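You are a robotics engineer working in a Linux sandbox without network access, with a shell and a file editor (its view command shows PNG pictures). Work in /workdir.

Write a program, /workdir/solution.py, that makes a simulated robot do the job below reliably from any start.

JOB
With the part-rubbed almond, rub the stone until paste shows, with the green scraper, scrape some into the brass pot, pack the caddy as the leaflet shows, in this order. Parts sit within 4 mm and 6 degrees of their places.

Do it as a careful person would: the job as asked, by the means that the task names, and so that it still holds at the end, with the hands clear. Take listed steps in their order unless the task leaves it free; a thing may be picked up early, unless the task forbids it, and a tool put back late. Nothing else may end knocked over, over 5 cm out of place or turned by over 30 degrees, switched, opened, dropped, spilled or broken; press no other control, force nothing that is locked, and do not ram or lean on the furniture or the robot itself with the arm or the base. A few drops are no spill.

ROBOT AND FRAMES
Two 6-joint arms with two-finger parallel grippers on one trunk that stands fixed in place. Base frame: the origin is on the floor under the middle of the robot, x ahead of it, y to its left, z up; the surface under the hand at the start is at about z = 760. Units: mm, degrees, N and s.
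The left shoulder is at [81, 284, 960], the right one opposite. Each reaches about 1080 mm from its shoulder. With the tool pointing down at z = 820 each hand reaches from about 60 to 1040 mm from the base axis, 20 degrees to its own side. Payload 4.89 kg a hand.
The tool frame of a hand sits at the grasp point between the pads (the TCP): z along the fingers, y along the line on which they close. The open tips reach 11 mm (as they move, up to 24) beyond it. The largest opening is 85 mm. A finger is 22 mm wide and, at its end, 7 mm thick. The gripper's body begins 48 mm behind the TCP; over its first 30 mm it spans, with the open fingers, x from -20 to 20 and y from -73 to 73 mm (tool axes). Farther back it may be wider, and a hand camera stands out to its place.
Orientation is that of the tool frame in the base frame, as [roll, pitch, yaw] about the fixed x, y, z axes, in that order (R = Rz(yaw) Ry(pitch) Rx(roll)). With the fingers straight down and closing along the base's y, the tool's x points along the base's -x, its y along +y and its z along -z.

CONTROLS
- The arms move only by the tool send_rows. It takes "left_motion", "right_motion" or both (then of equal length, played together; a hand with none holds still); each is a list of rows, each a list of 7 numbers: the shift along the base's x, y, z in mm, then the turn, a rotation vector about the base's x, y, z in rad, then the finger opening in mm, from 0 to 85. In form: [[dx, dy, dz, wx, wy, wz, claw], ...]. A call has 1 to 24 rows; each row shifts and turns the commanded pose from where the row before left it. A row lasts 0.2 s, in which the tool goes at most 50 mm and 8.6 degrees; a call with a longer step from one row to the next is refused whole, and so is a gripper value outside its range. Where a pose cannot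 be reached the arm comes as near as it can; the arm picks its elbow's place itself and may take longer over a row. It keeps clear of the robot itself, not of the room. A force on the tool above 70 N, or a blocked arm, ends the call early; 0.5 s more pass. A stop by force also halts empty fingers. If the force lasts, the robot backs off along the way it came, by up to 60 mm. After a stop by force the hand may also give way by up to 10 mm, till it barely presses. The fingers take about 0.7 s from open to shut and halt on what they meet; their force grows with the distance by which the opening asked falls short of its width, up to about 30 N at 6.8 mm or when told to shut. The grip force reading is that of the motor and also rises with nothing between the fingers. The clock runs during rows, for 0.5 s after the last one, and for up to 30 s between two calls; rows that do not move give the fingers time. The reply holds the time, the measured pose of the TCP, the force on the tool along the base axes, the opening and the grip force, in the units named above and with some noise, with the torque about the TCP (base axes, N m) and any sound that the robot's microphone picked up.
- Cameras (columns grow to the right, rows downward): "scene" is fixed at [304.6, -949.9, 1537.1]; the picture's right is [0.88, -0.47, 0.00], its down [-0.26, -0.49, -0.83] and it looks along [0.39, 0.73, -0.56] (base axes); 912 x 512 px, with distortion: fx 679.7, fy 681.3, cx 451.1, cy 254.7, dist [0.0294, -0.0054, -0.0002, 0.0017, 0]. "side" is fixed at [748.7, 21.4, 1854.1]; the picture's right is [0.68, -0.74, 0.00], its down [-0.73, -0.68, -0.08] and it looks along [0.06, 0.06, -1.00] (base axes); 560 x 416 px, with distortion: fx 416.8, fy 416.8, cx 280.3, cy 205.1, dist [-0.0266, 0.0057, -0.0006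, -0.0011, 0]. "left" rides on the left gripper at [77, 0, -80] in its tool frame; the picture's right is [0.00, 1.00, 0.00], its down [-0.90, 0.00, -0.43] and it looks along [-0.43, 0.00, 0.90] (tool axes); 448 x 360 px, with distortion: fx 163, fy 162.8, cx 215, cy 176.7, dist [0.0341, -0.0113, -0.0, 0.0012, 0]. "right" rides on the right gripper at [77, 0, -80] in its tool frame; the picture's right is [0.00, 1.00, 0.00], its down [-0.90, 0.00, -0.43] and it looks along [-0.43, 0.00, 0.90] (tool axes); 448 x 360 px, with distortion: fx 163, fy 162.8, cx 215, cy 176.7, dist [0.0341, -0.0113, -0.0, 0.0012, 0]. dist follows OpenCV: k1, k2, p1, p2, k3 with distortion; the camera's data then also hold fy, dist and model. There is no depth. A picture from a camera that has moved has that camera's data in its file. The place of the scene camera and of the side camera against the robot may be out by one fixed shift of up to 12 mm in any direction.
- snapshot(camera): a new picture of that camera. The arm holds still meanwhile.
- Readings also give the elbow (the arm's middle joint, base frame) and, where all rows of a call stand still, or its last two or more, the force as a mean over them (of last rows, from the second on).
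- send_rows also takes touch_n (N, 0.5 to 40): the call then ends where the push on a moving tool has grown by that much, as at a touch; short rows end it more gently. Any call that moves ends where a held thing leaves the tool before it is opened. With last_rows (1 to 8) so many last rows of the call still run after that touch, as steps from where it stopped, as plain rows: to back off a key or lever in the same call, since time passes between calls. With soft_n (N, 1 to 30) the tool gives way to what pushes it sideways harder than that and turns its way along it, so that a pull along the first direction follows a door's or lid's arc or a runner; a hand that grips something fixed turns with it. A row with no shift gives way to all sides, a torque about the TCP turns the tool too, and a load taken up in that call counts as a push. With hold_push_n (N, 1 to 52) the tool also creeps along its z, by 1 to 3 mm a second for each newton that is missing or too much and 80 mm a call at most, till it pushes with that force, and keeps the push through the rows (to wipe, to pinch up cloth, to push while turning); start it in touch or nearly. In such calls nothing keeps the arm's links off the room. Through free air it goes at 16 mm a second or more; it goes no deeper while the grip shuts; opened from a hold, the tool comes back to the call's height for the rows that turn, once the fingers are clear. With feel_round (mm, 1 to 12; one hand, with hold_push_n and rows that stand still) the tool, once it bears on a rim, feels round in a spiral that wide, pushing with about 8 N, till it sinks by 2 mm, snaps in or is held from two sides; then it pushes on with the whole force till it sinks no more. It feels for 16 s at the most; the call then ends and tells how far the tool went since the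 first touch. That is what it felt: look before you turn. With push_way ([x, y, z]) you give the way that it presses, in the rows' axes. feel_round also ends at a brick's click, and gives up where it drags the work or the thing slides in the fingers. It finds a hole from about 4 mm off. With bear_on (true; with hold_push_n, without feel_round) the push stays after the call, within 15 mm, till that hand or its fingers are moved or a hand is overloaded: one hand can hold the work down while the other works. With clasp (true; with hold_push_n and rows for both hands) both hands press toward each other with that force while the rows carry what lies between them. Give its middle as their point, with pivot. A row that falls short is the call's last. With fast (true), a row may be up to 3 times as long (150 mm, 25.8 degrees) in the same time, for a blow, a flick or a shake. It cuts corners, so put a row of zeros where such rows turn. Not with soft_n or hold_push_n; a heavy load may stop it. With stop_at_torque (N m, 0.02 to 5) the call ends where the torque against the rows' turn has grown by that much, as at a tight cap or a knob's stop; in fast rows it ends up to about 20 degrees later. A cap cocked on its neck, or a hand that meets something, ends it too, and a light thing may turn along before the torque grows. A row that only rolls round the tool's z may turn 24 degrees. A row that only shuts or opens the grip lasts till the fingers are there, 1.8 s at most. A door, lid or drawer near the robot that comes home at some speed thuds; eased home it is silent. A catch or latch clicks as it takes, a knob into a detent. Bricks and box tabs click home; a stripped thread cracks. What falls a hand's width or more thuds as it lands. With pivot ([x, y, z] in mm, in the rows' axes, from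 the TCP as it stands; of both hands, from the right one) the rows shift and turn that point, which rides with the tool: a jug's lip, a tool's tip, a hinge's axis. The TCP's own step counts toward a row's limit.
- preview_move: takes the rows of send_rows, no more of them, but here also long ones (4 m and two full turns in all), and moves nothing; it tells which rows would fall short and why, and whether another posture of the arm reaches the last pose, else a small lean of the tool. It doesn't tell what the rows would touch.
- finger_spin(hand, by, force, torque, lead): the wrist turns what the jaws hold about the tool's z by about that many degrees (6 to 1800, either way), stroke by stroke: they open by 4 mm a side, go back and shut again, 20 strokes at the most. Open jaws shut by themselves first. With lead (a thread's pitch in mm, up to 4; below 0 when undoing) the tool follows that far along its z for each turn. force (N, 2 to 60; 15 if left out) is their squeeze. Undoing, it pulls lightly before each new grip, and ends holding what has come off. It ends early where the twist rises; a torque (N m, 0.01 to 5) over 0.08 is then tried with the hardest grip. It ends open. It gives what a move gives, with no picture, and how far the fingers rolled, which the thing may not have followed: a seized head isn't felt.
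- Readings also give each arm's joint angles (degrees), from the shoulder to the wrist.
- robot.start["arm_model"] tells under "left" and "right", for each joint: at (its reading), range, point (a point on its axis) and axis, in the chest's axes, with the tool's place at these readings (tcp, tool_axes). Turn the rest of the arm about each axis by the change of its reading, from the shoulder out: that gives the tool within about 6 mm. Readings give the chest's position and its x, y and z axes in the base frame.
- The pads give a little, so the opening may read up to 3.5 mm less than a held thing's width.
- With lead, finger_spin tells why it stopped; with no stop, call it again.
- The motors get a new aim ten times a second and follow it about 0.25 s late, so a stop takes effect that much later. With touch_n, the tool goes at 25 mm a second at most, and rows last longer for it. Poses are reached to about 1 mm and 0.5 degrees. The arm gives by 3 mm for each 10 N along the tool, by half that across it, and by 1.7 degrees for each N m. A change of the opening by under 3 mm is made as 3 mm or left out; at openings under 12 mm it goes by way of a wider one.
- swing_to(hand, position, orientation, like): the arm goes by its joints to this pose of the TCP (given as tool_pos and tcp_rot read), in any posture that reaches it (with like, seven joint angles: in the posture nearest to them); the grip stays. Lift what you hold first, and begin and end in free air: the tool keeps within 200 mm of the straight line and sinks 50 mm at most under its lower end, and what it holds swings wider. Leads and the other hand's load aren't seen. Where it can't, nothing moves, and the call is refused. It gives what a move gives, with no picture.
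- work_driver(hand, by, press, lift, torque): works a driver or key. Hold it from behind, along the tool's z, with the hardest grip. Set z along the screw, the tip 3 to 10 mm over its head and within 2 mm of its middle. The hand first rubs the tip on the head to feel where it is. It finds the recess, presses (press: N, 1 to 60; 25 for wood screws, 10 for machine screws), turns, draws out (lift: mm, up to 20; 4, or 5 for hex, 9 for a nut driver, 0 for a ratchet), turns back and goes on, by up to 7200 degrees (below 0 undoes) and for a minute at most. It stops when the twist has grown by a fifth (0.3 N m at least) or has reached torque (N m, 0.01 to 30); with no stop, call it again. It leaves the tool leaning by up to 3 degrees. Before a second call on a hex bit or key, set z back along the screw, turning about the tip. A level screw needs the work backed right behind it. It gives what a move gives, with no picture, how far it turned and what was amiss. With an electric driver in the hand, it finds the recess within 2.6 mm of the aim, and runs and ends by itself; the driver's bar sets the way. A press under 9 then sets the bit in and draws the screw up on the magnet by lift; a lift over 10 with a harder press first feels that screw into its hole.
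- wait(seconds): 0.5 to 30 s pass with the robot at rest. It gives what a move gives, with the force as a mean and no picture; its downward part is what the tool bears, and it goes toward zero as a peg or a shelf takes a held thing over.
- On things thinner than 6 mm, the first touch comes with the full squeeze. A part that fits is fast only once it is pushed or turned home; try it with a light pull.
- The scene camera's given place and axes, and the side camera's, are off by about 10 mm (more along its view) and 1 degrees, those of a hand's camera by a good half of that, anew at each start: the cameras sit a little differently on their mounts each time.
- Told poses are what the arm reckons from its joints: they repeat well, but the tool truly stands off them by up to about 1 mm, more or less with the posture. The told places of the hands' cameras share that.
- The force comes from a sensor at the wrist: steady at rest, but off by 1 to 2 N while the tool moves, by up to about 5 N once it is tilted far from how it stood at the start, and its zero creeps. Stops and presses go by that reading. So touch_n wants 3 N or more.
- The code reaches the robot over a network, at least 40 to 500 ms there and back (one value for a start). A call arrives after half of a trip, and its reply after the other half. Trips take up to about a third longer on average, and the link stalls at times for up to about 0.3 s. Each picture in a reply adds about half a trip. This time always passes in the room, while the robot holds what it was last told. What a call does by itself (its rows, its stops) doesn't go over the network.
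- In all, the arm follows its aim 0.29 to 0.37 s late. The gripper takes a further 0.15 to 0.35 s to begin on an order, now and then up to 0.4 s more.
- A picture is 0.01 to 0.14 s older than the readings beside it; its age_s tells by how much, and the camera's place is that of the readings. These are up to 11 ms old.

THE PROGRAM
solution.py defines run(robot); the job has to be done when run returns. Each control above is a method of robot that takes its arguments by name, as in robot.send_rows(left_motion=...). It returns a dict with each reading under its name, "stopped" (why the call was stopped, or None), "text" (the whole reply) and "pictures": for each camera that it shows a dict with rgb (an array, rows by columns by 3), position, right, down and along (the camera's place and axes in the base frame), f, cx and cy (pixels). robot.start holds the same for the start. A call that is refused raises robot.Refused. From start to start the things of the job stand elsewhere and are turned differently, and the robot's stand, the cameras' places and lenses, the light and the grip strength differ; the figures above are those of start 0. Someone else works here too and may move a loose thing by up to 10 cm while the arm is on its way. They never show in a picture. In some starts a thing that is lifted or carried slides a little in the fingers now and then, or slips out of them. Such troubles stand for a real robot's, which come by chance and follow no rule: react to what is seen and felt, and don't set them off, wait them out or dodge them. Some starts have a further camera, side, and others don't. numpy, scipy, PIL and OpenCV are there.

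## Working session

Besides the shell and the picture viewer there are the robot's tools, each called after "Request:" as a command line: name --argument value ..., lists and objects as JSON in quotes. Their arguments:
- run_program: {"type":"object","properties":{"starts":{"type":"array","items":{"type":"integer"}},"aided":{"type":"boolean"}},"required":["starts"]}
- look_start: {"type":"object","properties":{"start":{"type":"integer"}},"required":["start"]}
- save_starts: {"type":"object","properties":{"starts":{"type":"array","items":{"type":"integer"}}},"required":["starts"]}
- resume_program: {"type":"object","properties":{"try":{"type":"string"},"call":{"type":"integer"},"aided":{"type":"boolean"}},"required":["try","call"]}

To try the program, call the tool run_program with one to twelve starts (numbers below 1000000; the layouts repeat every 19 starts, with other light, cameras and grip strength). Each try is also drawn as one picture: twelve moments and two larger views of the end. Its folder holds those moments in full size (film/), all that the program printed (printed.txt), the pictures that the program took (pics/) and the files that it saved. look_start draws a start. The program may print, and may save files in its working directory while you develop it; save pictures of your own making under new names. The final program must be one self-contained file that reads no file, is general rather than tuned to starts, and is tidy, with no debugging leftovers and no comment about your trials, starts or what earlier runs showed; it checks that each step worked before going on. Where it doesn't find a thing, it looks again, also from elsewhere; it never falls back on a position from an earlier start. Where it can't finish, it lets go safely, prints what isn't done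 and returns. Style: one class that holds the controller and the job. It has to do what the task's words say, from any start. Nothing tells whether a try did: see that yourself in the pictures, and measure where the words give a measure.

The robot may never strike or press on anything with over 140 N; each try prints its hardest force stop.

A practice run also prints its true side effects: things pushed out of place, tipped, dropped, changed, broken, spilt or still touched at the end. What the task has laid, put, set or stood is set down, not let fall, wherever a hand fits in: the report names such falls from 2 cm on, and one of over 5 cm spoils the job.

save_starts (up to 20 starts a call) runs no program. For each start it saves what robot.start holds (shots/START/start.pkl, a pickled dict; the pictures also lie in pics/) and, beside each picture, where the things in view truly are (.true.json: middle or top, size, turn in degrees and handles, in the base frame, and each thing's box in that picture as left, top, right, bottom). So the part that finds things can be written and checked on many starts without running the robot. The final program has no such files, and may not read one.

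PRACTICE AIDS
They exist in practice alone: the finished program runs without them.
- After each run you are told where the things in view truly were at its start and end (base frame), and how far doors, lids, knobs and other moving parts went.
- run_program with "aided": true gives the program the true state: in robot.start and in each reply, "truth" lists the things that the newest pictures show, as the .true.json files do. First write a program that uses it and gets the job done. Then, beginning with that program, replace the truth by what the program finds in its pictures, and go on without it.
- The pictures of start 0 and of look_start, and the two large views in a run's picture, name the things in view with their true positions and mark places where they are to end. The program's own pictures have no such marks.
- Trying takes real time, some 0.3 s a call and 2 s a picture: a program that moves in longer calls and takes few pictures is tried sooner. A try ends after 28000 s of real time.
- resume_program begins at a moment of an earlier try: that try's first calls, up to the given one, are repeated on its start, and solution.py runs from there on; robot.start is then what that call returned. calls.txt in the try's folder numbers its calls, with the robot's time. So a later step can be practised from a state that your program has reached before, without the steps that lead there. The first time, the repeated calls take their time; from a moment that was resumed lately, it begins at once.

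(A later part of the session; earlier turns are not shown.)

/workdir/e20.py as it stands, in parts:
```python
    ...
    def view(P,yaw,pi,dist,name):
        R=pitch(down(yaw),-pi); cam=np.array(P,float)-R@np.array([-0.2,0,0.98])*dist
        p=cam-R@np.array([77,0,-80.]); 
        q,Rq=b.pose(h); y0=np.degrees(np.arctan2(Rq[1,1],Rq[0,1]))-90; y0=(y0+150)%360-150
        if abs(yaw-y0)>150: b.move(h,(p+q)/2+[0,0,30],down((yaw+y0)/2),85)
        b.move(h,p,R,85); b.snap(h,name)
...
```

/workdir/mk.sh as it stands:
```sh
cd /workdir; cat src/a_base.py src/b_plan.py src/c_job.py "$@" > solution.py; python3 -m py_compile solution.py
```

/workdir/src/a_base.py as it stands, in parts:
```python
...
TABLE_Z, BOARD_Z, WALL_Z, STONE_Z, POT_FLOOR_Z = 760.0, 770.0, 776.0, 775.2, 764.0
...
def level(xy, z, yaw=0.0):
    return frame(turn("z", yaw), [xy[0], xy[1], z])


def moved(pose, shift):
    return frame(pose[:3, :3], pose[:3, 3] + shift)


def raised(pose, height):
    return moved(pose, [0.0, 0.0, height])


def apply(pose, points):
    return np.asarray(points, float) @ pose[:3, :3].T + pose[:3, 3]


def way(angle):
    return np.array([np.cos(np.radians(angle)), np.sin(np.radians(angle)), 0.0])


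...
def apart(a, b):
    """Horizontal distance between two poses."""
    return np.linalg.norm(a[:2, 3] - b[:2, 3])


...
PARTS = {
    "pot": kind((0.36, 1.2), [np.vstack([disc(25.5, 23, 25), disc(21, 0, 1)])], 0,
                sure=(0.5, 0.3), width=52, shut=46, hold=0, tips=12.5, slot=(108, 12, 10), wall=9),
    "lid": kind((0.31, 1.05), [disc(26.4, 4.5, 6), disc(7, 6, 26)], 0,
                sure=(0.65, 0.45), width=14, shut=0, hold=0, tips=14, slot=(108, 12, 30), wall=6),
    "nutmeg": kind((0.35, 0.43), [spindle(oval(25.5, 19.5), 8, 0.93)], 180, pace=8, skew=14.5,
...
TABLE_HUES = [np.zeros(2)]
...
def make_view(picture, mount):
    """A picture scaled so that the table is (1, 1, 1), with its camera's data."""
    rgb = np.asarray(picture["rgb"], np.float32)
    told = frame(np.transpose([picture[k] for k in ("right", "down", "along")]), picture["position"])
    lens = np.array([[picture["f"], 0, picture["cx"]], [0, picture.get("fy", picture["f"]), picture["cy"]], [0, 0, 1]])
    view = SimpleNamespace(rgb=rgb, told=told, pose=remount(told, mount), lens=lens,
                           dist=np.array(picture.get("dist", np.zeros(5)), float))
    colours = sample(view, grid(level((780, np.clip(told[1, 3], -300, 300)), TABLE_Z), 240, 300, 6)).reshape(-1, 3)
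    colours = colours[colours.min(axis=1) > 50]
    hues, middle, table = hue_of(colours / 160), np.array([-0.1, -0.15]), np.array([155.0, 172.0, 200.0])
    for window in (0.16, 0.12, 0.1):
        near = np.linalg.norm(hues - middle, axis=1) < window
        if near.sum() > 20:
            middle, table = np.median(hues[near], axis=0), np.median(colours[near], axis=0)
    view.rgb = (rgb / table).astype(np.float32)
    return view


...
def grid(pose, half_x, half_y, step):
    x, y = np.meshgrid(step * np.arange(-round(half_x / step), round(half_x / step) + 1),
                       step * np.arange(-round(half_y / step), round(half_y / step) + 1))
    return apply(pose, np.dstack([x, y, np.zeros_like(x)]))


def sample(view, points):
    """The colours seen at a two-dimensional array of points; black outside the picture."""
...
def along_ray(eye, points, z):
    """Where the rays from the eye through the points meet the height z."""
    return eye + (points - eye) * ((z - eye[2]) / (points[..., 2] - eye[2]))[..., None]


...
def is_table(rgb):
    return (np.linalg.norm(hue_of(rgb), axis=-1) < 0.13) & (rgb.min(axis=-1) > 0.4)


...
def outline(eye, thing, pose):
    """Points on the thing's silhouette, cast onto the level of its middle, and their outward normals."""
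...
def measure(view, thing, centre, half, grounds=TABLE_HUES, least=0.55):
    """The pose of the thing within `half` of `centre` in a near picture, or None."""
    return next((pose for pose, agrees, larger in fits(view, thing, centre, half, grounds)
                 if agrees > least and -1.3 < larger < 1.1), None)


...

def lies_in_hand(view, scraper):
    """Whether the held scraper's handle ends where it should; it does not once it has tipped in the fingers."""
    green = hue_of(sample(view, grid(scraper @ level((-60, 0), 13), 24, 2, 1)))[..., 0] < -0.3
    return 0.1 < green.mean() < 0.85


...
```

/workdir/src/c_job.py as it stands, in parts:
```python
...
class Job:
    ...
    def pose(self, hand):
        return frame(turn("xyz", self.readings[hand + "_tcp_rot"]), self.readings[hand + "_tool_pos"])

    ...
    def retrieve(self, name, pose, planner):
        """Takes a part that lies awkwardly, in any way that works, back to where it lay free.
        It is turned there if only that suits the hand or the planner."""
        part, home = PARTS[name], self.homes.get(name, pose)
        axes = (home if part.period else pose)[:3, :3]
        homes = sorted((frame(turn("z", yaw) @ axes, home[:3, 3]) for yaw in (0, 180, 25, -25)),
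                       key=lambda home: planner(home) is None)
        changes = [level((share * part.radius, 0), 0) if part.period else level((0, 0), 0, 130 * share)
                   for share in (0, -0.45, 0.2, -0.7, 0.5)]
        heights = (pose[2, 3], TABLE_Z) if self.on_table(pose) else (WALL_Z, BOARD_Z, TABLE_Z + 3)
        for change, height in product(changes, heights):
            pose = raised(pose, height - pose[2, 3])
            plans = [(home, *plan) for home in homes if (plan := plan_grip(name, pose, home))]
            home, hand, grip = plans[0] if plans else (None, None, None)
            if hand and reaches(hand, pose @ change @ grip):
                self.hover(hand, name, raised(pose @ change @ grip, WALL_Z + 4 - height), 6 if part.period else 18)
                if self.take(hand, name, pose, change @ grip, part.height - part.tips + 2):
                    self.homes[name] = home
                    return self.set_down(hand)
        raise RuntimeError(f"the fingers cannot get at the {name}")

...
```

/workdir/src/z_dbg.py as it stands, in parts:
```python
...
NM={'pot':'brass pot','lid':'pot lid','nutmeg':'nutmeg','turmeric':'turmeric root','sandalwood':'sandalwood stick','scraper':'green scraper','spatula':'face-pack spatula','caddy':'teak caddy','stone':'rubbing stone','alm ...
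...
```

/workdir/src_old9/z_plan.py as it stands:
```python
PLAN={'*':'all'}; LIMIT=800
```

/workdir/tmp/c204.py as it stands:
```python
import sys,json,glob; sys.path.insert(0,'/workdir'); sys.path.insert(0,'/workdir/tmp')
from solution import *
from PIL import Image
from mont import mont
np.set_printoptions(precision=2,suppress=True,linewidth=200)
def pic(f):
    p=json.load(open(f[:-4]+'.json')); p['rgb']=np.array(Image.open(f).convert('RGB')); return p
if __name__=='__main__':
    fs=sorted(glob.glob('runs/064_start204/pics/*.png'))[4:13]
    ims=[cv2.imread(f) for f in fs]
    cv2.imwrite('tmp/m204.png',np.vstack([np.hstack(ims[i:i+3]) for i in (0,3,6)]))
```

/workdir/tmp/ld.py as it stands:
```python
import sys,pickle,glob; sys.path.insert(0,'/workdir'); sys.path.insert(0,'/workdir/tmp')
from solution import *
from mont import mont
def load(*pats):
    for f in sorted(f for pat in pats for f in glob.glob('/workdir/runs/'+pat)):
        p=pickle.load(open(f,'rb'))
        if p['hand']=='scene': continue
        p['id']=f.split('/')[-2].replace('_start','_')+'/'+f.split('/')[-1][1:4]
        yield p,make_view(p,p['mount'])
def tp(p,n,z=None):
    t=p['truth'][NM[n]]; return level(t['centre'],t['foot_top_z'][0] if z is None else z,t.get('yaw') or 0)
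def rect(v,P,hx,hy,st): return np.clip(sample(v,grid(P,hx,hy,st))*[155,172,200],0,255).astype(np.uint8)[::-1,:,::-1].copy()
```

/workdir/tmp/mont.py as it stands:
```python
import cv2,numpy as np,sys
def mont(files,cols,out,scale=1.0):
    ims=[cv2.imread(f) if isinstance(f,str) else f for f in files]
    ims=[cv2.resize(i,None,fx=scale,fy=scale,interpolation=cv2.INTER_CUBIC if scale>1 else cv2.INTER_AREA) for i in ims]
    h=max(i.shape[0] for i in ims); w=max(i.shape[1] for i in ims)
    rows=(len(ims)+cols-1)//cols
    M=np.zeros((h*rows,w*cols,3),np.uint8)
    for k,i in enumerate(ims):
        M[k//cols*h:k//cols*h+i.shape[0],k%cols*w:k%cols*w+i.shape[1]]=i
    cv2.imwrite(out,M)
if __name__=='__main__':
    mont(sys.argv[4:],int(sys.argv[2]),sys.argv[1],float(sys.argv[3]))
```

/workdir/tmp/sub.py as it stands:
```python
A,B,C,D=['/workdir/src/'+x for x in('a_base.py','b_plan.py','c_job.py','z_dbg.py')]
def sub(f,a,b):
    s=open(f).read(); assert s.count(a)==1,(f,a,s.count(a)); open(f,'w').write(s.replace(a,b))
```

View /workdir/tmp/m205.png

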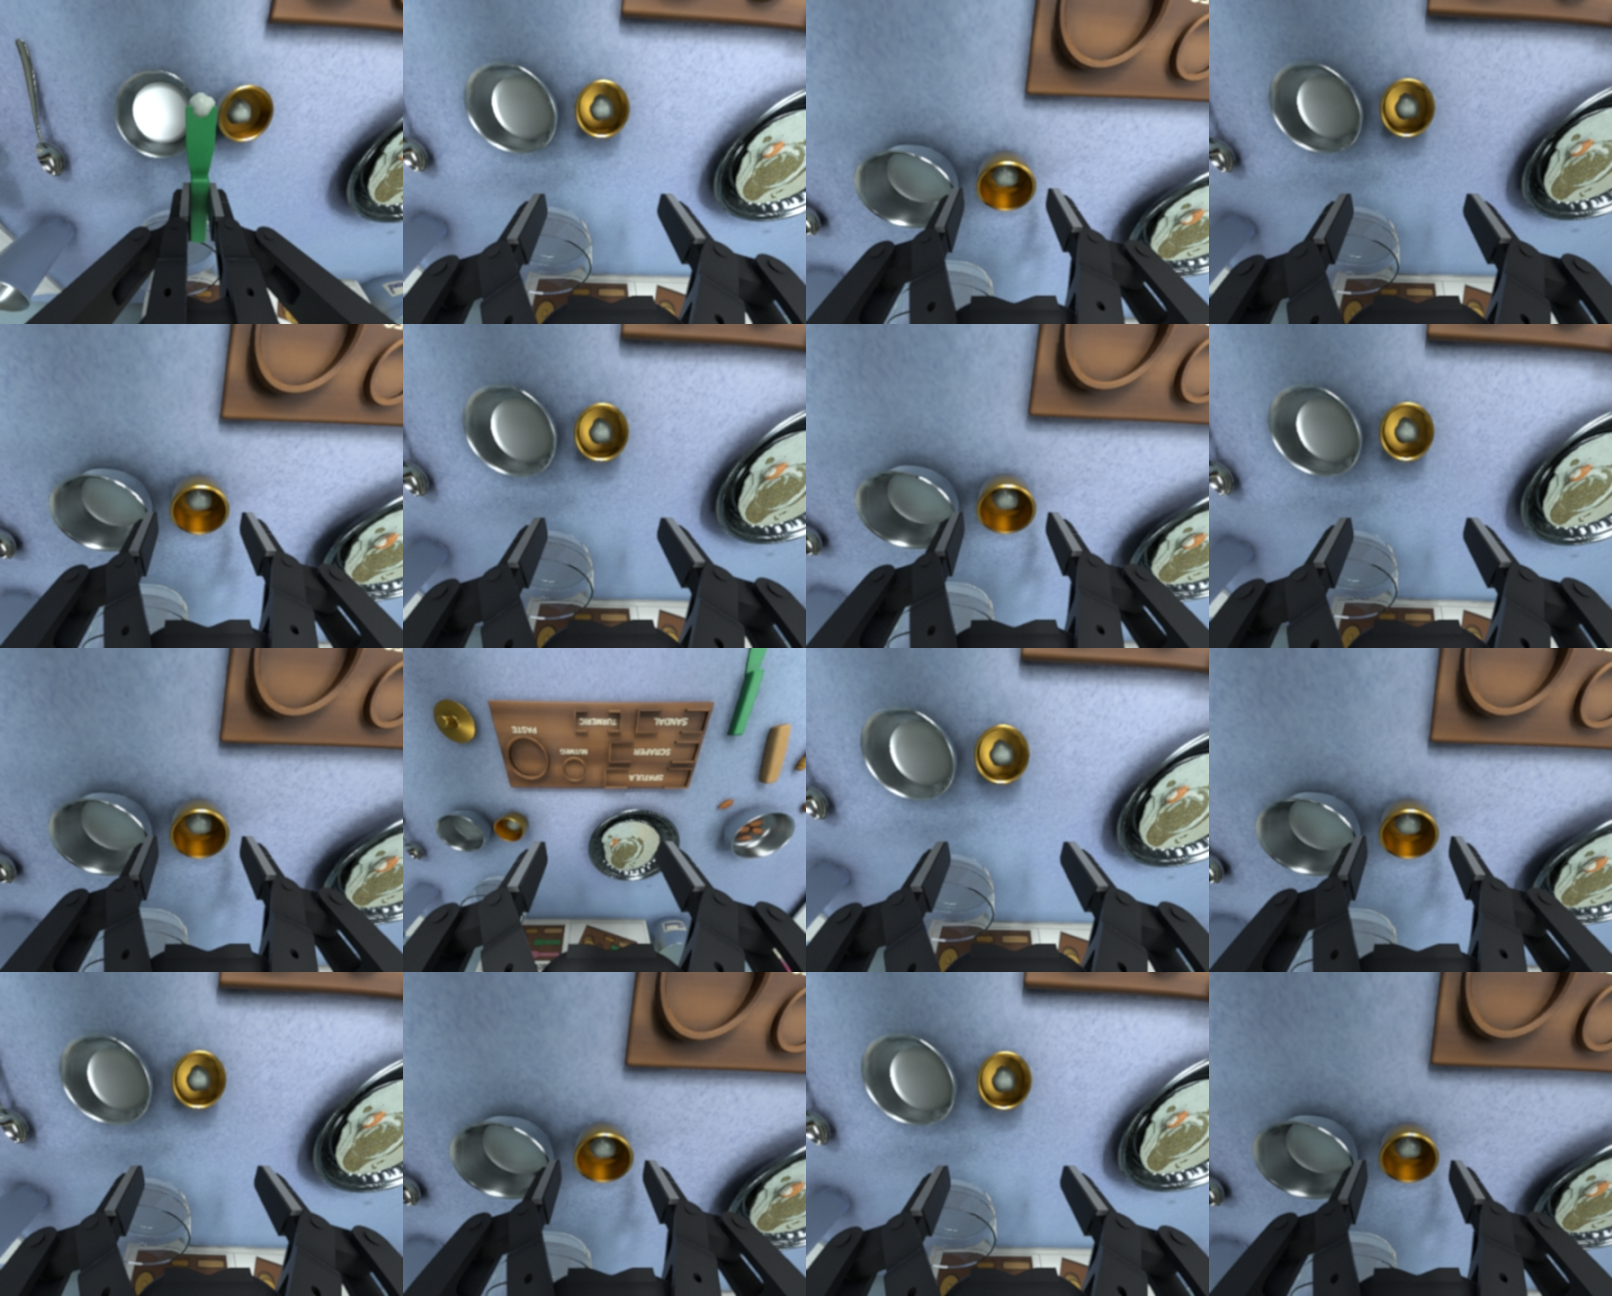

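```bash
cd /workdir && cat > tmp/e.py <<'E'
from sub import *
sub(A,'''def lies_in_hand(''','''def roomier(view, part, pose):
    """A pose within 30 mm at which the part has more bare table round it."""
    points = grid(level(pose[:2, 3], TABLE_Z), 140, 140, 2)
    rgb = sample(view, points)
    bare = np.uint8(is_table(rgb) & (ndimage.gaussian_gradient_magnitude(rgb[..., 1], 1) < 0.04))
    own = np.int32((along_ray(view.pose[:3, 3], apply(pose, np.vstack(part.solids)), TABLE_Z) - points[0, 0]) / 2)
    bare |= cv2.dilate(cv2.fillConvexPoly(np.zeros_like(bare), cv2.convexHull(own[:, :2]), 1), np.ones((9, 9)))
    room = 2 * ndimage.distance_transform_edt(ndimage.median_filter(bare, 3))
    shifts = [np.int32(run * way(angle)) for run in (0, 5, 10, 15) for angle in range(0, 360, 30)]
    worths = [min(room[tuple((own + shift).T[1::-1])].min(), 45) - 0.5 * np.linalg.norm(shift) for shift in shifts]
    return moved(pose, 2 * shifts[np.argmax(worths)])


def lies_in_hand(''')
E
(cd tmp && python3 e.py) && sh mk.sh src/z_dbg.py src/z_plan.py; cat > tmp/rm.py <<'E'
from ld import *
from c204 import pic
import random
def show(v,name,pose):
    part=PARTS[name]; new=roomier(v,part,pose)
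    c=level(pose[:2,3],760); im=np.clip(sample(v,grid(c,140,140,1))*[155,172,200],0,255).astype(np.uint8)[...,::-1].copy()
    rgb=sample(v,grid(c,140,140,2)); bare=np.uint8(is_table(rgb) & (ndimage.gaussian_gradient_magnitude(rgb[..., 1], 1) < 0.04))
    b=cv2.resize(ndimage.median_filter(bare,3),im.shape[:2],interpolation=0); im[b==0,2]=255
    for P,col in((pose,(0,255,0)),(new,(255,255,255))):
        h=cv2.convexHull(np.int32(apply(P,np.vstack(part.solids))[:,:2]-c[:2,3]+140)); cv2.polylines(im,[h],True,col,1)
    return im
ims=[]
for f in('255','336'):
    v=make_view(pic(f'runs/064_start205/pics/{f}_right.png'),np.zeros(6)); p=measure(v,PARTS['pot'],level(v.pose[:2,3],760),110,TABLE_HUES,0.3); ims.append(show(v,'pot',p))
L=sorted(glob.glob('runs/05*/v*_locate.pkl')); random.seed(1); random.shuffle(L)
for f in L:
    p,v=next(load(f[5:]))
    if p['held']: continue
    n=min((n for n in PARTS if NM[n] in p['truth']),key=lambda n:apart(tp(p,n),v.pose))
    if apart(tp(p,n),v.pose)<80 and tp(p,n)[2,3]<762: ims.append(show(v,n,tp(p,n)))
    if len(ims)==24: break
mont(ims,6,'tmp/rm.png')
E
python3 tmp/rm.py
```

```text
Traceback (most recent call last):
  File "/workdir/tmp/rm.py", line 14, in <module>
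    v=make_view(pic(f'runs/064_start205/pics/{f}_right.png'),np.zeros(6)); p=measure(v,PARTS['pot'],level(v.pose[:2,3],760),110,TABLE_HUES,0.3); ims.append(show(v,'pot',p))
                                                                                                                                                            ~~~~^^^^^^^^^^^
  File "/workdir/tmp/rm.py", line 5, in show
    part=PARTS[name]; new=roomier(v,part,pose)
                          ~~~~~~~^^^^^^^^^^^^^
  File "/workdir/solution.py", line 522, in roomier
    bare |= cv2.dilate(cv2.fillConvexPoly(np.zeros_like(bare), cv2.convexHull(own[:, :2]), 1), np.ones((9, 9)))
                                                               ~~~~~~~~~~~~~~^^^^^^^^^^^^
cv2.error: OpenCV(4.12.0) /io/opencv/modules/imgproc/src/convhull.cpp:143: error: (-215:Assertion failed) total >= 0 && (depth == CV_32F || depth == CV_32S) in function 'convexHull'
```

View /workdir/tmp/rm.png

```text
The path /workdir/tmp/rm.png does not exist. Please provide a valid path.
```

```bash
cd /workdir && cat > tmp/e.py <<'E'
from sub import *
s=open(A).read(); i=s.index('def roomier'); j=s.index('def lies_in_hand')
s=s[:i]+'''def roomier(view, part, pose):
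    """A pose within 30 mm at which the part has more bare table round it."""
    points = grid(level(pose[:2, 3], TABLE_Z), 140, 140, 2)
    rgb = sample(view, points)
    bare = is_table(rgb) & (ndimage.gaussian_gradient_magnitude(rgb[..., 1], 1) < 0.04)
    seen = along_ray(view.pose[:3, 3], apply(pose, np.vstack(part.solids)), TABLE_Z)
    own = cv2.convexHull(np.float32(seen[:, :2]))
    others = [point[:2] for point in points[::2, ::2][~ndimage.median_filter(bare, 3)[::2, ::2]]
              if cv2.pointPolygonTest(own, tuple(point[:2]), True) < -9]

    def worth(shift):
        room = min([45] + [-cv2.pointPolygonTest(own, tuple(point - shift[:2]), True) for point in others])
        return room - 0.25 * np.linalg.norm(shift)

    return moved(pose, max((run * way(angle) for run in (0, 15, 30) for angle in range(0, 360, 30)), key=worth))


'''+s[j:]
open(A,'w').write(s)
E
(cd tmp && python3 e.py) && sh mk.sh src/z_dbg.py src/z_plan.py; time python3 tmp/rm.py
```

```text
real	0m3.823s
user	0m3.937s
sys	0m0.080s
```

View /workdir/tmp/rm.png

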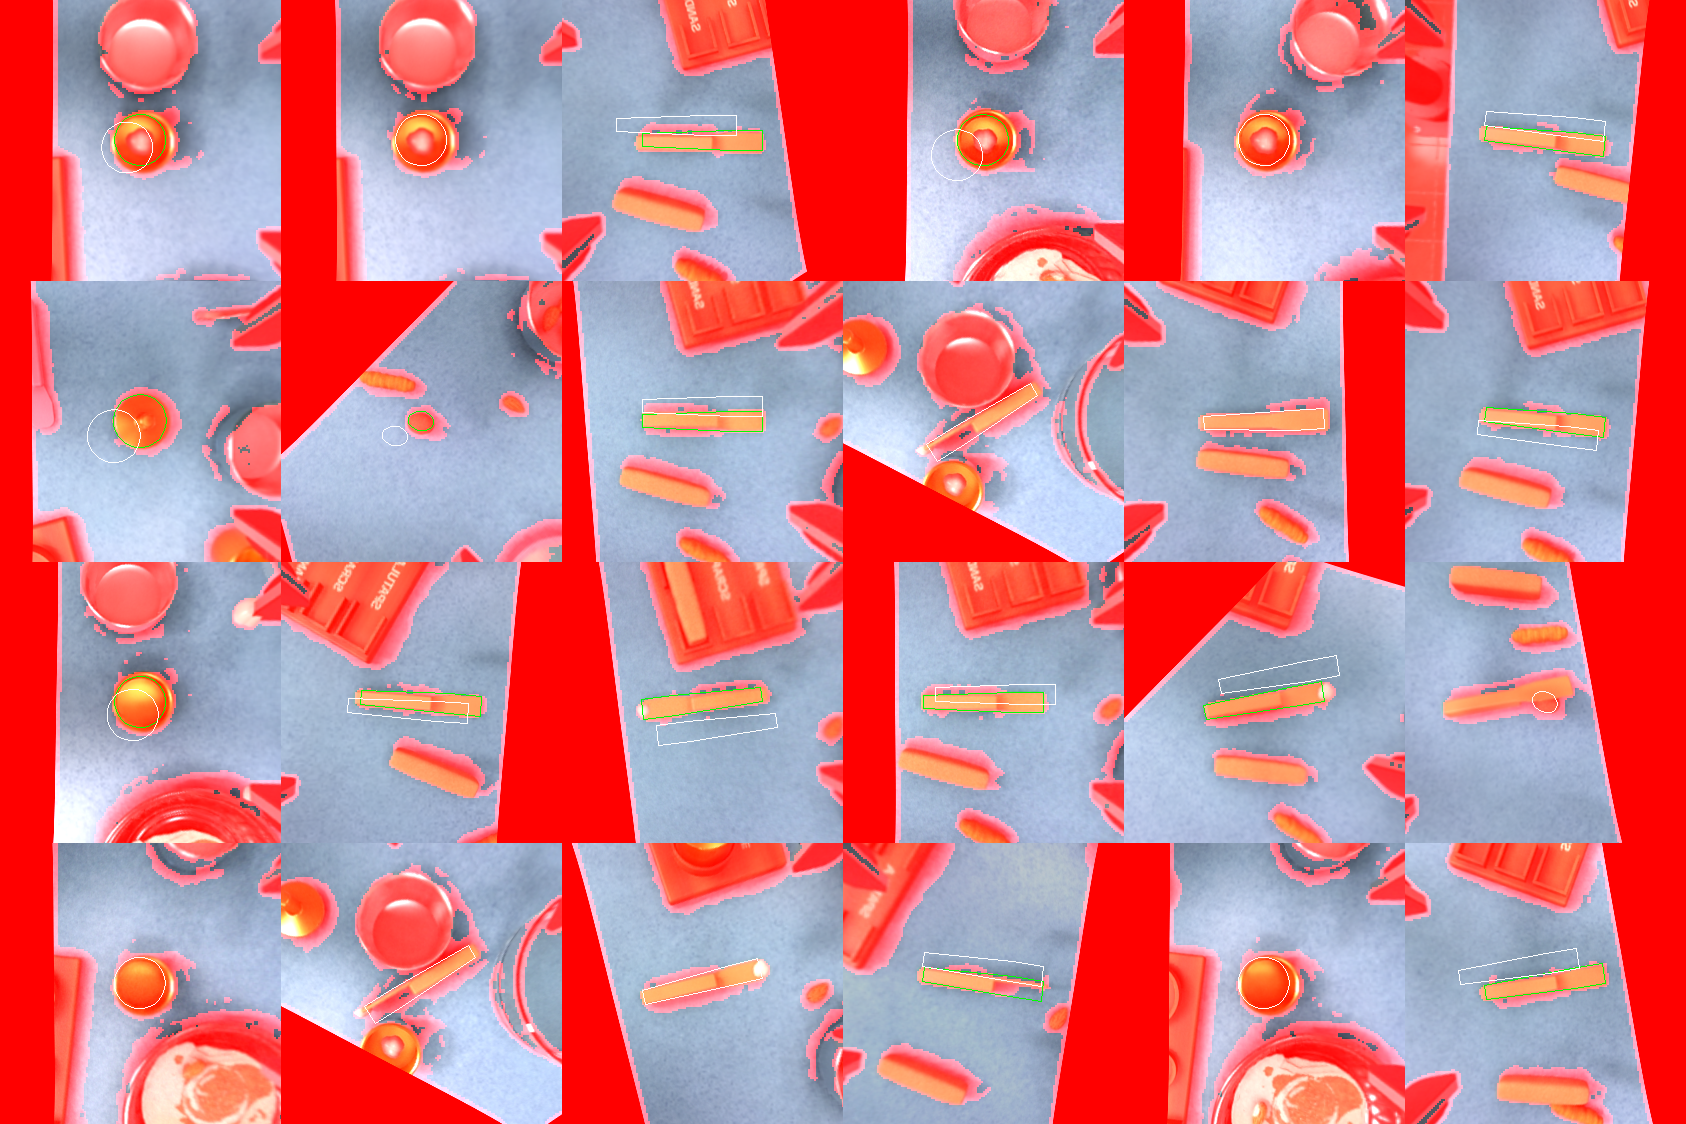

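```bash
cd /workdir && cat > tmp/e.py <<'E'
from sub import *
s=open(A).read(); i=s.index('def roomier'); j=s.index('def lies_in_hand')
s=s[:i]+'''def roomier(view, part, pose):
    """A pose within 25 mm at which the part has more bare table round it."""
    rim = outline(view.pose[:3, 3], part, pose)[0]
    points = grid(level(pose[:2, 3], rim[0, 2]), 130, 130, 2)
    rgb, own = sample(view, points), cv2.convexHull(np.float32(rim[:, :2]))
    busy = ~is_table(rgb) | (ndimage.gaussian_gradient_magnitude(rgb[..., 1], 1) > 0.05)
    others = np.reshape([point for point in points[ndimage.binary_opening(busy)]
                         if cv2.pointPolygonTest(own, tuple(point[:2]), True) < -10], (-1, 3))

    def crowding(shift):
        return np.exp(-cdist(others, rim + shift).min(axis=1) / 10).sum() + 0.05 * np.linalg.norm(shift)

    return moved(pose, min((run * way(angle) for run in (0, 12, 25) for angle in range(0, 360, 30)), key=crowding))


'''+s[j:]
open(A,'w').write(s)
sub(C,'''        """Takes a part that lies awkwardly, in any way that works, back to where it lay free.
        It is turned there if only that suits the hand or the planner."""
        part, home = PARTS[name], self.homes.get(name, pose)
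''','''        """Takes a part that lies awkwardly, in any way that works, to where it lies free.
        It is turned there if only that suits the hand or the planner."""
        part, home = PARTS[name], self.homes.get(name, pose)
        if apart(home, pose) < 10:
            home = roomier(self.view, part, raised(pose, TABLE_Z - pose[2, 3]))
''')
E
(cd tmp && python3 e.py) && sh mk.sh src/z_dbg.py src/z_plan.py; sed -i 's/< 0.04/< 0.05/' tmp/rm.py; time python3 tmp/rm.py
```

```text
real	0m2.957s
user	0m3.107s
sys	0m0.052s
```

View /workdir/tmp/rm.png

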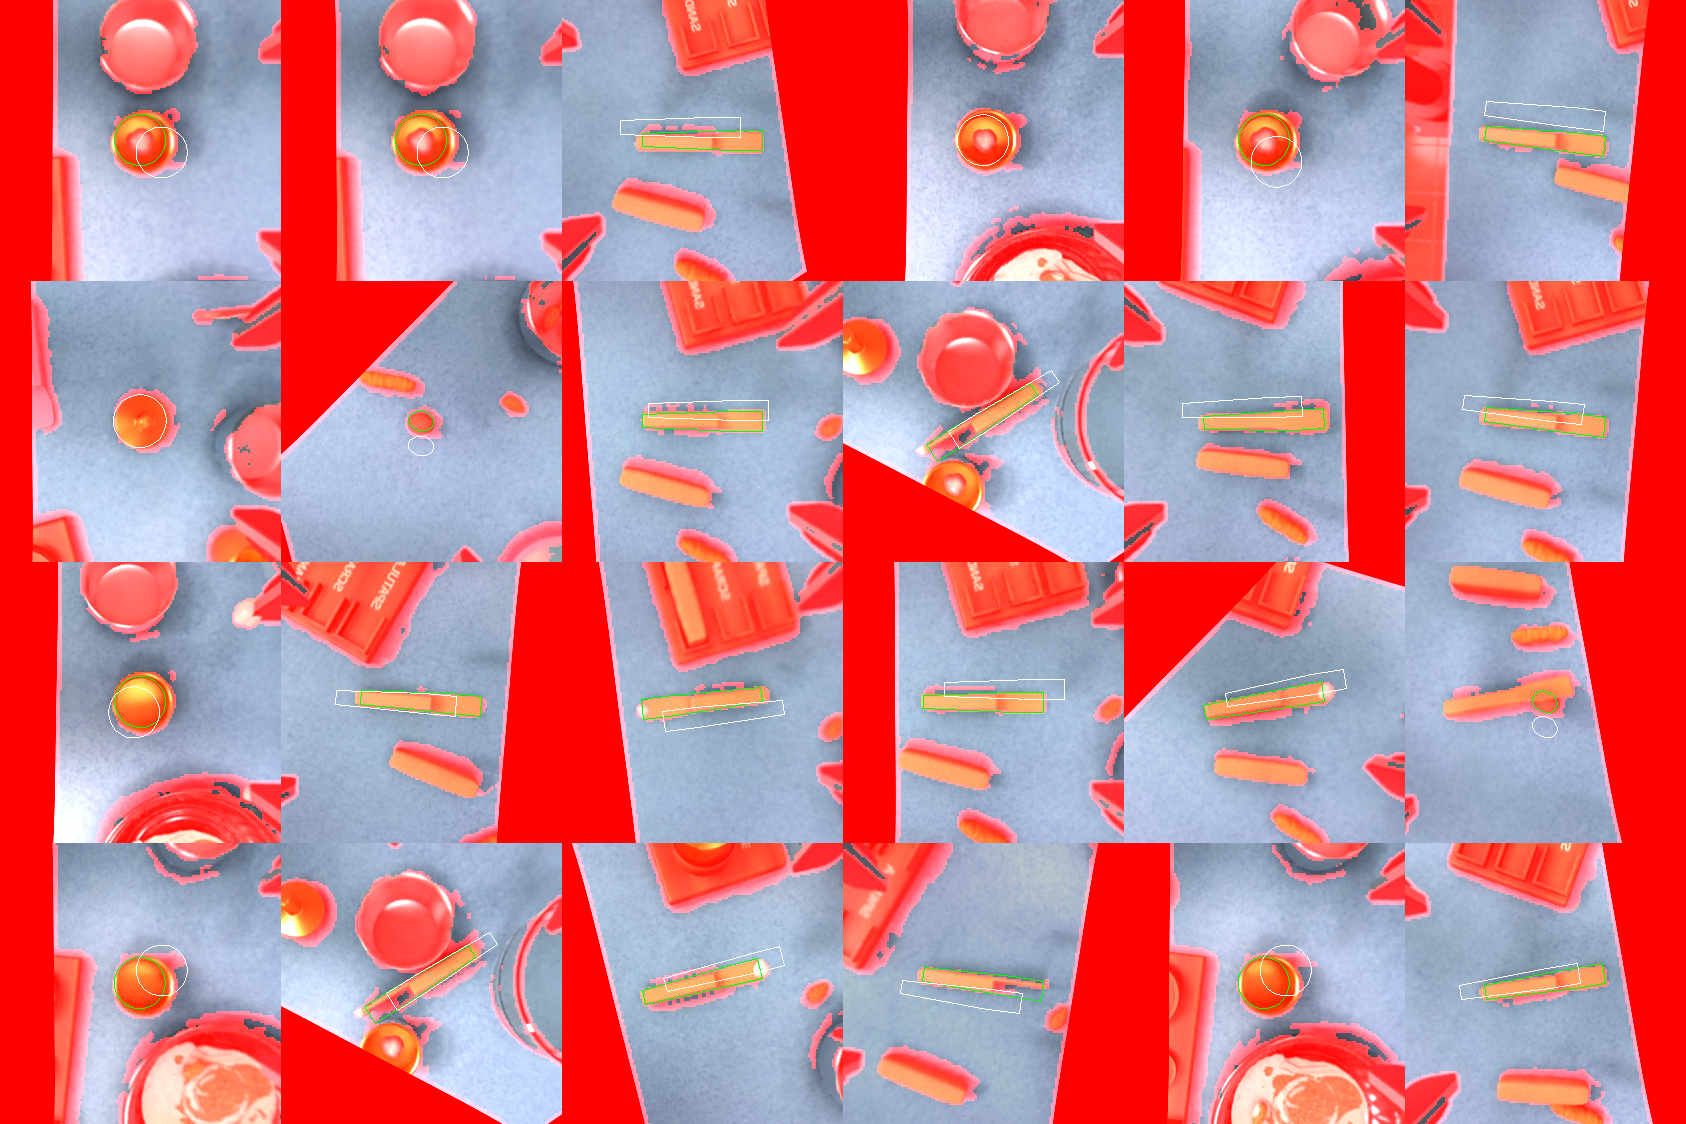

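Request:
save_starts --starts '[320,321,322,323,324,325,326,327,328,329,330,331,332,333,334,335,336,337,338,339]'

```text
shots/320: start.pkl, pics/000_scene.true.json, pics/000_right.true.json, pics/000_left.true.json, pics/000_side.true.json
shots/321: start.pkl, pics/000_scene.true.json, pics/000_right.true.json, pics/000_left.true.json, pics/000_side.true.json
shots/322: start.pkl, pics/000_scene.true.json, pics/000_right.true.json, pics/000_left.true.json, pics/000_side.true.json
shots/323: start.pkl, pics/000_scene.true.json, pics/000_right.true.json, pics/000_left.true.json, pics/000_side.true.json
shots/324: start.pkl, pics/000_scene.true.json, pics/000_right.true.json, pics/000_left.true.json, pics/000_side.true.json
shots/325: start.pkl, pics/000_scene.true.json, pics/000_right.true.json, pics/000_left.true.json, pics/000_side.true.json
shots/326: start.pkl, pics/000_scene.true.json, pics/000_right.true.json, pics/000_left.true.json, pics/000_side.true.json
shots/327: start.pkl, pics/000_scene.true.json, pics/000_right.true.json, pics/000_left.true.json, pics/000_side.true.json
shots/328: start.pkl, pics/000_scene.true.json, pics/000_right.true.json, pics/000_left.true.json, pics/000_side.true.json
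shots/329: start.pkl, pics/000_scene.true.json, pics/000_right.true.json, pics/000_left.true.json, pics/000_side.true.json
shots/330: start.pkl, pics/000_scene.true.json, pics/000_right.true.json, pics/000_left.true.json, pics/000_side.true.json
shots/331: start.pkl, pics/000_scene.true.json, pics/000_right.true.json, pics/000_left.true.json, pics/000_side.true.json
shots/332: start.pkl, pics/000_scene.true.json, pics/000_right.true.json, pics/000_left.true.json, pics/000_side.true.json
shots/333: start.pkl, pics/000_scene.true.json, pics/000_right.true.json, pics/000_left.true.json, pics/000_side.true.json
shots/334: start.pkl, pics/000_scene.true.json, pics/000_right.true.json, pics/000_left.true.json, pics/000_side.true.json
shots/335: start.pkl, pics/000_scene.true.json, pics/000_right.true.json, pics/000_left.true.json, pics/000_side.true.json
shots/336: start.pkl, pics/000_scene.true.json, pics/000_right.true.json, pics/000_left.true.json, pics/000_side.true.json
shots/337: start.pkl, pics/000_scene.true.json, pics/000_right.true.json, pics/000_left.true.json, pics/000_side.true.json
shots/338: start.pkl, pics/000_scene.true.json, pics/000_right.true.json, pics/000_left.true.json, pics/000_side.true.json
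shots/339: start.pkl, pics/000_scene.true.json, pics/000_right.true.json, pics/000_left.true.json, pics/000_side.true.json
```

Request:
save_starts --starts '[340,341,342,343,344,345,346,347,348,349,350,351,352,353,354,355,356,357,358,359]'

```text
shots/340: start.pkl, pics/000_scene.true.json, pics/000_right.true.json, pics/000_left.true.json, pics/000_side.true.json
shots/341: start.pkl, pics/000_scene.true.json, pics/000_right.true.json, pics/000_left.true.json, pics/000_side.true.json
shots/342: start.pkl, pics/000_scene.true.json, pics/000_right.true.json, pics/000_left.true.json, pics/000_side.true.json
shots/343: start.pkl, pics/000_scene.true.json, pics/000_right.true.json, pics/000_left.true.json, pics/000_side.true.json
shots/344: start.pkl, pics/000_scene.true.json, pics/000_right.true.json, pics/000_left.true.json, pics/000_side.true.json
shots/345: start.pkl, pics/000_scene.true.json, pics/000_right.true.json, pics/000_left.true.json, pics/000_side.true.json
shots/346: start.pkl, pics/000_scene.true.json, pics/000_right.true.json, pics/000_left.true.json, pics/000_side.true.json
shots/347: start.pkl, pics/000_scene.true.json, pics/000_right.true.json, pics/000_left.true.json, pics/000_side.true.json
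shots/348: start.pkl, pics/000_scene.true.json, pics/000_right.true.json, pics/000_left.true.json, pics/000_side.true.json
shots/349: start.pkl, pics/000_scene.true.json, pics/000_right.true.json, pics/000_left.true.json, pics/000_side.true.json
shots/350: start.pkl, pics/000_scene.true.json, pics/000_right.true.json, pics/000_left.true.json, pics/000_side.true.json
shots/351: start.pkl, pics/000_scene.true.json, pics/000_right.true.json, pics/000_left.true.json, pics/000_side.true.json
shots/352: start.pkl, pics/000_scene.true.json, pics/000_right.true.json, pics/000_left.true.json, pics/000_side.true.json
shots/353: start.pkl, pics/000_scene.true.json, pics/000_right.true.json, pics/000_left.true.json, pics/000_side.true.json
shots/354: start.pkl, pics/000_scene.true.json, pics/000_right.true.json, pics/000_left.true.json, pics/000_side.true.json
shots/355: start.pkl, pics/000_scene.true.json, pics/000_right.true.json, pics/000_left.true.json, pics/000_side.true.json
shots/356: start.pkl, pics/000_scene.true.json, pics/000_right.true.json, pics/000_left.true.json, pics/000_side.true.json
shots/357: start.pkl, pics/000_scene.true.json, pics/000_right.true.json, pics/000_left.true.json, pics/000_side.true.json
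shots/358: start.pkl, pics/000_scene.true.json, pics/000_right.true.json, pics/000_left.true.json, pics/000_side.true.json
shots/359: start.pkl, pics/000_scene.true.json, pics/000_right.true.json, pics/000_left.true.json, pics/000_side.true.json
```

Request:
save_starts --starts '[360,361,362,363,364,365,366,367,368,369,370,371,372,373,374,375,376,377,378,379]'

```text
shots/360: start.pkl, pics/000_scene.true.json, pics/000_right.true.json, pics/000_left.true.json, pics/000_side.true.json
shots/361: start.pkl, pics/000_scene.true.json, pics/000_right.true.json, pics/000_left.true.json, pics/000_side.true.json
shots/362: start.pkl, pics/000_scene.true.json, pics/000_right.true.json, pics/000_left.true.json, pics/000_side.true.json
shots/363: start.pkl, pics/000_scene.true.json, pics/000_right.true.json, pics/000_left.true.json, pics/000_side.true.json
shots/364: start.pkl, pics/000_scene.true.json, pics/000_right.true.json, pics/000_left.true.json, pics/000_side.true.json
shots/365: start.pkl, pics/000_scene.true.json, pics/000_right.true.json, pics/000_left.true.json, pics/000_side.true.json
shots/366: start.pkl, pics/000_scene.true.json, pics/000_right.true.json, pics/000_left.true.json, pics/000_side.true.json
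shots/367: start.pkl, pics/000_scene.true.json, pics/000_right.true.json, pics/000_left.true.json, pics/000_side.true.json
shots/368: start.pkl, pics/000_scene.true.json, pics/000_right.true.json, pics/000_left.true.json, pics/000_side.true.json
shots/369: start.pkl, pics/000_scene.true.json, pics/000_right.true.json, pics/000_left.true.json, pics/000_side.true.json
shots/370: start.pkl, pics/000_scene.true.json, pics/000_right.true.json, pics/000_left.true.json, pics/000_side.true.json
shots/371: start.pkl, pics/000_scene.true.json, pics/000_right.true.json, pics/000_left.true.json, pics/000_side.true.json
shots/372: start.pkl, pics/000_scene.true.json, pics/000_right.true.json, pics/000_left.true.json, pics/000_side.true.json
shots/373: start.pkl, pics/000_scene.true.json, pics/000_right.true.json, pics/000_left.true.json, pics/000_side.true.json
shots/374: start.pkl, pics/000_scene.true.json, pics/000_right.true.json, pics/000_left.true.json, pics/000_side.true.json
shots/375: start.pkl, pics/000_scene.true.json, pics/000_right.true.json, pics/000_left.true.json, pics/000_side.true.json
shots/376: start.pkl, pics/000_scene.true.json, pics/000_right.true.json, pics/000_left.true.json, pics/000_side.true.json
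shots/377: start.pkl, pics/000_scene.true.json, pics/000_right.true.json, pics/000_left.true.json, pics/000_side.true.json
shots/378: start.pkl, pics/000_scene.true.json, pics/000_right.true.json, pics/000_left.true.json, pics/000_side.true.json
shots/379: start.pkl, pics/000_scene.true.json, pics/000_right.true.json, pics/000_left.true.json, pics/000_side.true.json
```

Request:
save_starts --starts '[380,381,382,383,384,385,386,387,388,389,390,391,392,393,394,395,396,397,398,399]'

```text
shots/380: start.pkl, pics/000_scene.true.json, pics/000_right.true.json, pics/000_left.true.json, pics/000_side.true.json
shots/381: start.pkl, pics/000_scene.true.json, pics/000_right.true.json, pics/000_left.true.json, pics/000_side.true.json
shots/382: start.pkl, pics/000_scene.true.json, pics/000_right.true.json, pics/000_left.true.json, pics/000_side.true.json
shots/383: start.pkl, pics/000_scene.true.json, pics/000_right.true.json, pics/000_left.true.json, pics/000_side.true.json
shots/384: start.pkl, pics/000_scene.true.json, pics/000_right.true.json, pics/000_left.true.json, pics/000_side.true.json
shots/385: start.pkl, pics/000_scene.true.json, pics/000_right.true.json, pics/000_left.true.json, pics/000_side.true.json
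shots/386: start.pkl, pics/000_scene.true.json, pics/000_right.true.json, pics/000_left.true.json, pics/000_side.true.json
shots/387: start.pkl, pics/000_scene.true.json, pics/000_right.true.json, pics/000_left.true.json, pics/000_side.true.json
shots/388: start.pkl, pics/000_scene.true.json, pics/000_right.true.json, pics/000_left.true.json, pics/000_side.true.json
shots/389: start.pkl, pics/000_scene.true.json, pics/000_right.true.json, pics/000_left.true.json, pics/000_side.true.json
shots/390: start.pkl, pics/000_scene.true.json, pics/000_right.true.json, pics/000_left.true.json, pics/000_side.true.json
shots/391: start.pkl, pics/000_scene.true.json, pics/000_right.true.json, pics/000_left.true.json, pics/000_side.true.json
shots/392: start.pkl, pics/000_scene.true.json, pics/000_right.true.json, pics/000_left.true.json, pics/000_side.true.json
shots/393: start.pkl, pics/000_scene.true.json, pics/000_right.true.json, pics/000_left.true.json, pics/000_side.true.json
shots/394: start.pkl, pics/000_scene.true.json, pics/000_right.true.json, pics/000_left.true.json, pics/000_side.true.json
shots/395: start.pkl, pics/000_scene.true.json, pics/000_right.true.json, pics/000_left.true.json, pics/000_side.true.json
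shots/396: start.pkl, pics/000_scene.true.json, pics/000_right.true.json, pics/000_left.true.json, pics/000_side.true.json
shots/397: start.pkl, pics/000_scene.true.json, pics/000_right.true.json, pics/000_left.true.json, pics/000_side.true.json
shots/398: start.pkl, pics/000_scene.true.json, pics/000_right.true.json, pics/000_left.true.json, pics/000_side.true.json
shots/399: start.pkl, pics/000_scene.true.json, pics/000_right.true.json, pics/000_left.true.json, pics/000_side.true.json
```

```bash
cd /workdir && python3 tmp/expo.py | head -9; cat > tmp/ex2.py <<'E'
import numpy as np,glob,cv2
from mont import mont
R=np.load('tmp/expo.npy'); np.set_printoptions(precision=2,suppress=True,linewidth=200)
ims=[]
for h in (1,0):
    Q=R[R[:,1]==h]
    for i,n in ((2,'R'),(4,'B'),(5,'rg'),(6,'gb')):
        o=np.argsort(Q[:,i]); print('LR'[h],n,[(int(Q[k,0]),round(float(Q[k,i]),2)) for k in o[:3]],[(int(Q[k,0]),round(float(Q[k,i]),2)) for k in o[::-1][:3]])
        for k in (o[0],o[-1]):
            s=int(Q[k,0]); f=(glob.glob(f'shots/{s}/pics/000_{["left","right"][h]}.png')+glob.glob(f'runs/*_start{s}/pics/000_{["left","right"][h]}.png'))[0]
            im=cv2.imread(f); cv2.putText(im,f'{s}{"LR"[h]} {n}',(5,30),0,1,(0,255,255),2); ims.append(im)
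mont(ims,4,'tmp/ex.png',0.75)
E
python3 tmp/ex2.py
```

```text
R [102.33 126.37 157.03 189.47 219.11] lo [(116, 'R'), (301, 'L'), (50, 'R'), (397, 'R')] hi [(398, 'L'), (320, 'L'), (382, 'L'), (366, 'L')]
G [108.79 140.56 171.01 204.12 227.54] lo [(116, 'R'), (301, 'L'), (48, 'R'), (322, 'L')] hi [(320, 'L'), (382, 'L'), (398, 'L'), (381, 'L')]
B [125.59 160.86 196.19 236.51 253.52] lo [(116, 'R'), (301, 'L'), (322, 'L'), (379, 'R')] hi [(348, 'L'), (381, 'L'), (382, 'L'), (115, 'L')]
rg [-0.2  -0.14 -0.09 -0.03  0.05] lo [(335, 'R'), (45, 'L'), (397, 'R'), (362, 'R')] hi [(378, 'R'), (311, 'L'), (301, 'R'), (365, 'R')]
gb [-0.23 -0.19 -0.14 -0.08 -0.04] lo [(397, 'R'), (106, 'R'), (45, 'L'), (118, 'L')] hi [(311, 'L'), (359, 'R'), (102, 'R'), (311, 'R')]
body [ 20.53  28.36  41.04 135.05 178.15] lo [(116, 'R'), (392, 'R'), (310, 'L'), (301, 'L')] hi [(321, 'R'), (387, 'R'), (352, 'R'), (385, 'R')]
noise [ 0.63  0.74  1.84 17.19 23.82] lo [(379, 'R'), (332, 'L'), (40, 'R'), (118, 'L')] hi [(387, 'R'), (320, 'R'), (311, 'R'), (43, 'R')]
sharp [0.12 0.29 0.47 0.69 0.89] lo [(351, 'L'), (128, 'L'), (110, 'L'), (360, 'L')] hi [(116, 'L'), (101, 'R'), (118, 'R'), (372, 'R')]
[[204.     0.   179.   189.15 208.34  -0.06  -0.1   50.29   1.45   0.31]
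R R [(116, 102.33), (50, 113.57), (397, 115.5)] [(380, 200.41), (389, 186.39), (204, 184.94)]
R B [(116, 125.59), (379, 146.87), (307, 147.48)] [(387, 238.38), (308, 229.45), (380, 227.9)]
R rg [(335, -0.2), (397, -0.19), (362, -0.18)] [(378, 0.05), (301, 0.01), (365, -0.01)]
R gb [(397, -0.23), (106, -0.22), (335, -0.21)] [(359, -0.05), (102, -0.06), (311, -0.06)]
L R [(301, 112.94), (118, 124.72), (322, 125.32)] [(398, 219.11), (320, 216.16), (382, 209.07)]
L B [(301, 135.92), (322, 145.1), (341, 164.8)] [(348, 253.52), (381, 252.55), (382, 252.07)]
L rg [(45, -0.2), (7, -0.17), (2, -0.17)] [(311, 0.02), (398, -0.01), (394, -0.01)]
L gb [(45, -0.22), (118, -0.21), (362, -0.21)] [(311, -0.04), (394, -0.08), (102, -0.08)]
```

View /workdir/tmp/ex.png

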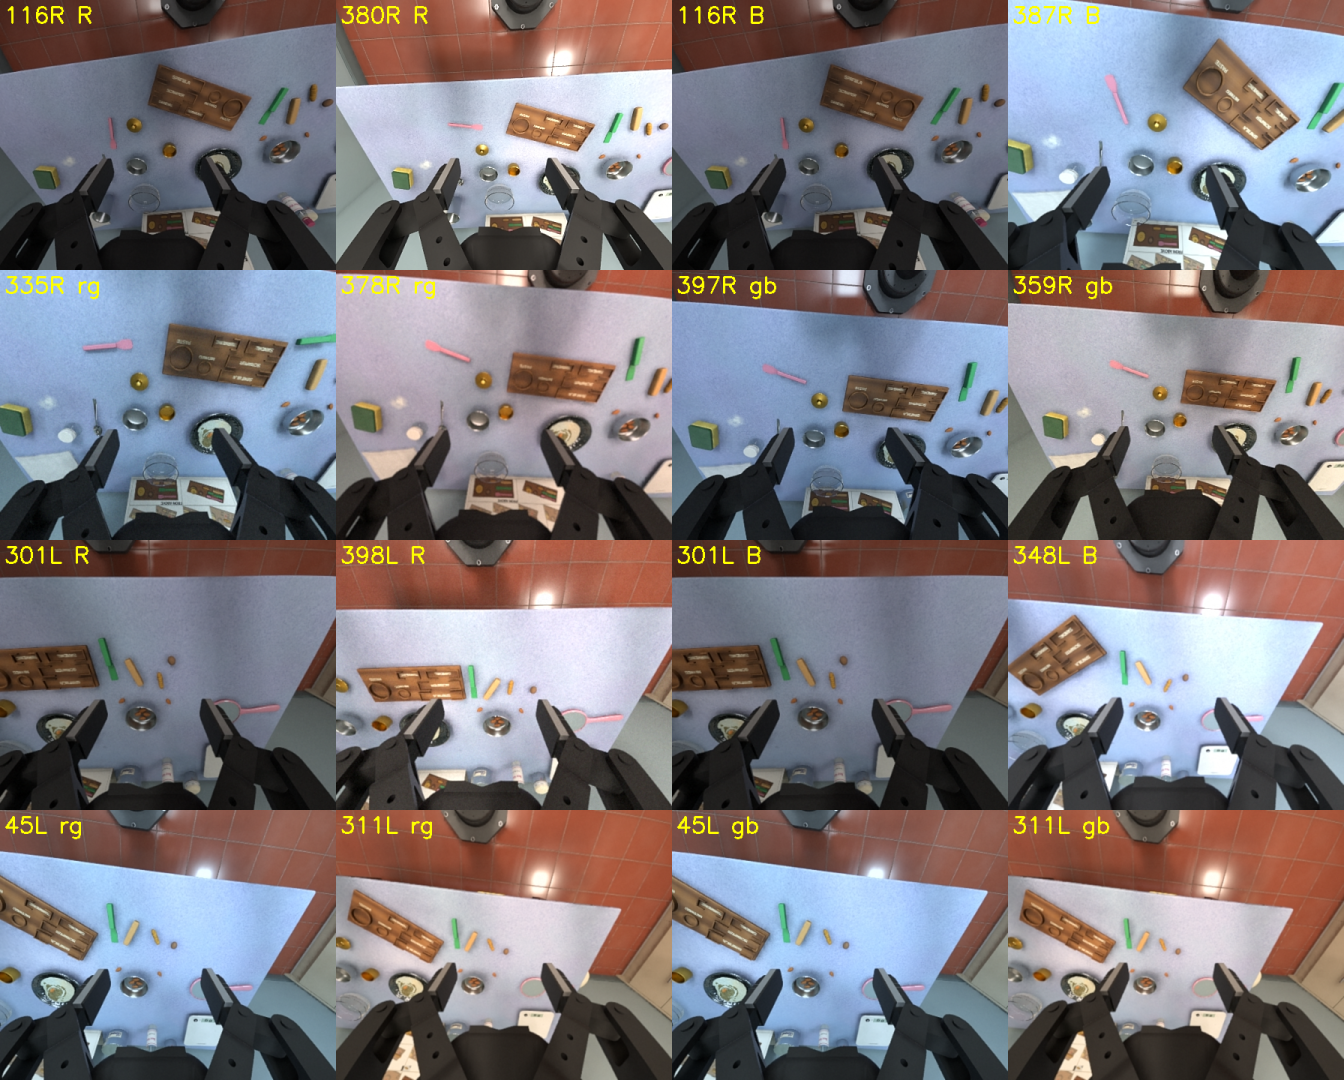

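```bash
cd /workdir && cp src/z_plan.py tmp/z_plan_tests.py && cat > tmp/e.py <<'E'
from sub import *
sub(A,"for window in (0.16, 0.12, 0.1):","for window in (0.24, 0.12, 0.1):")
E
(cd tmp && python3 e.py) && echo "PLAN={'*':'all'}; LIMIT=800" > src/z_plan.py && sh mk.sh src/z_dbg.py src/z_plan.py
```

```text
(no output)
```

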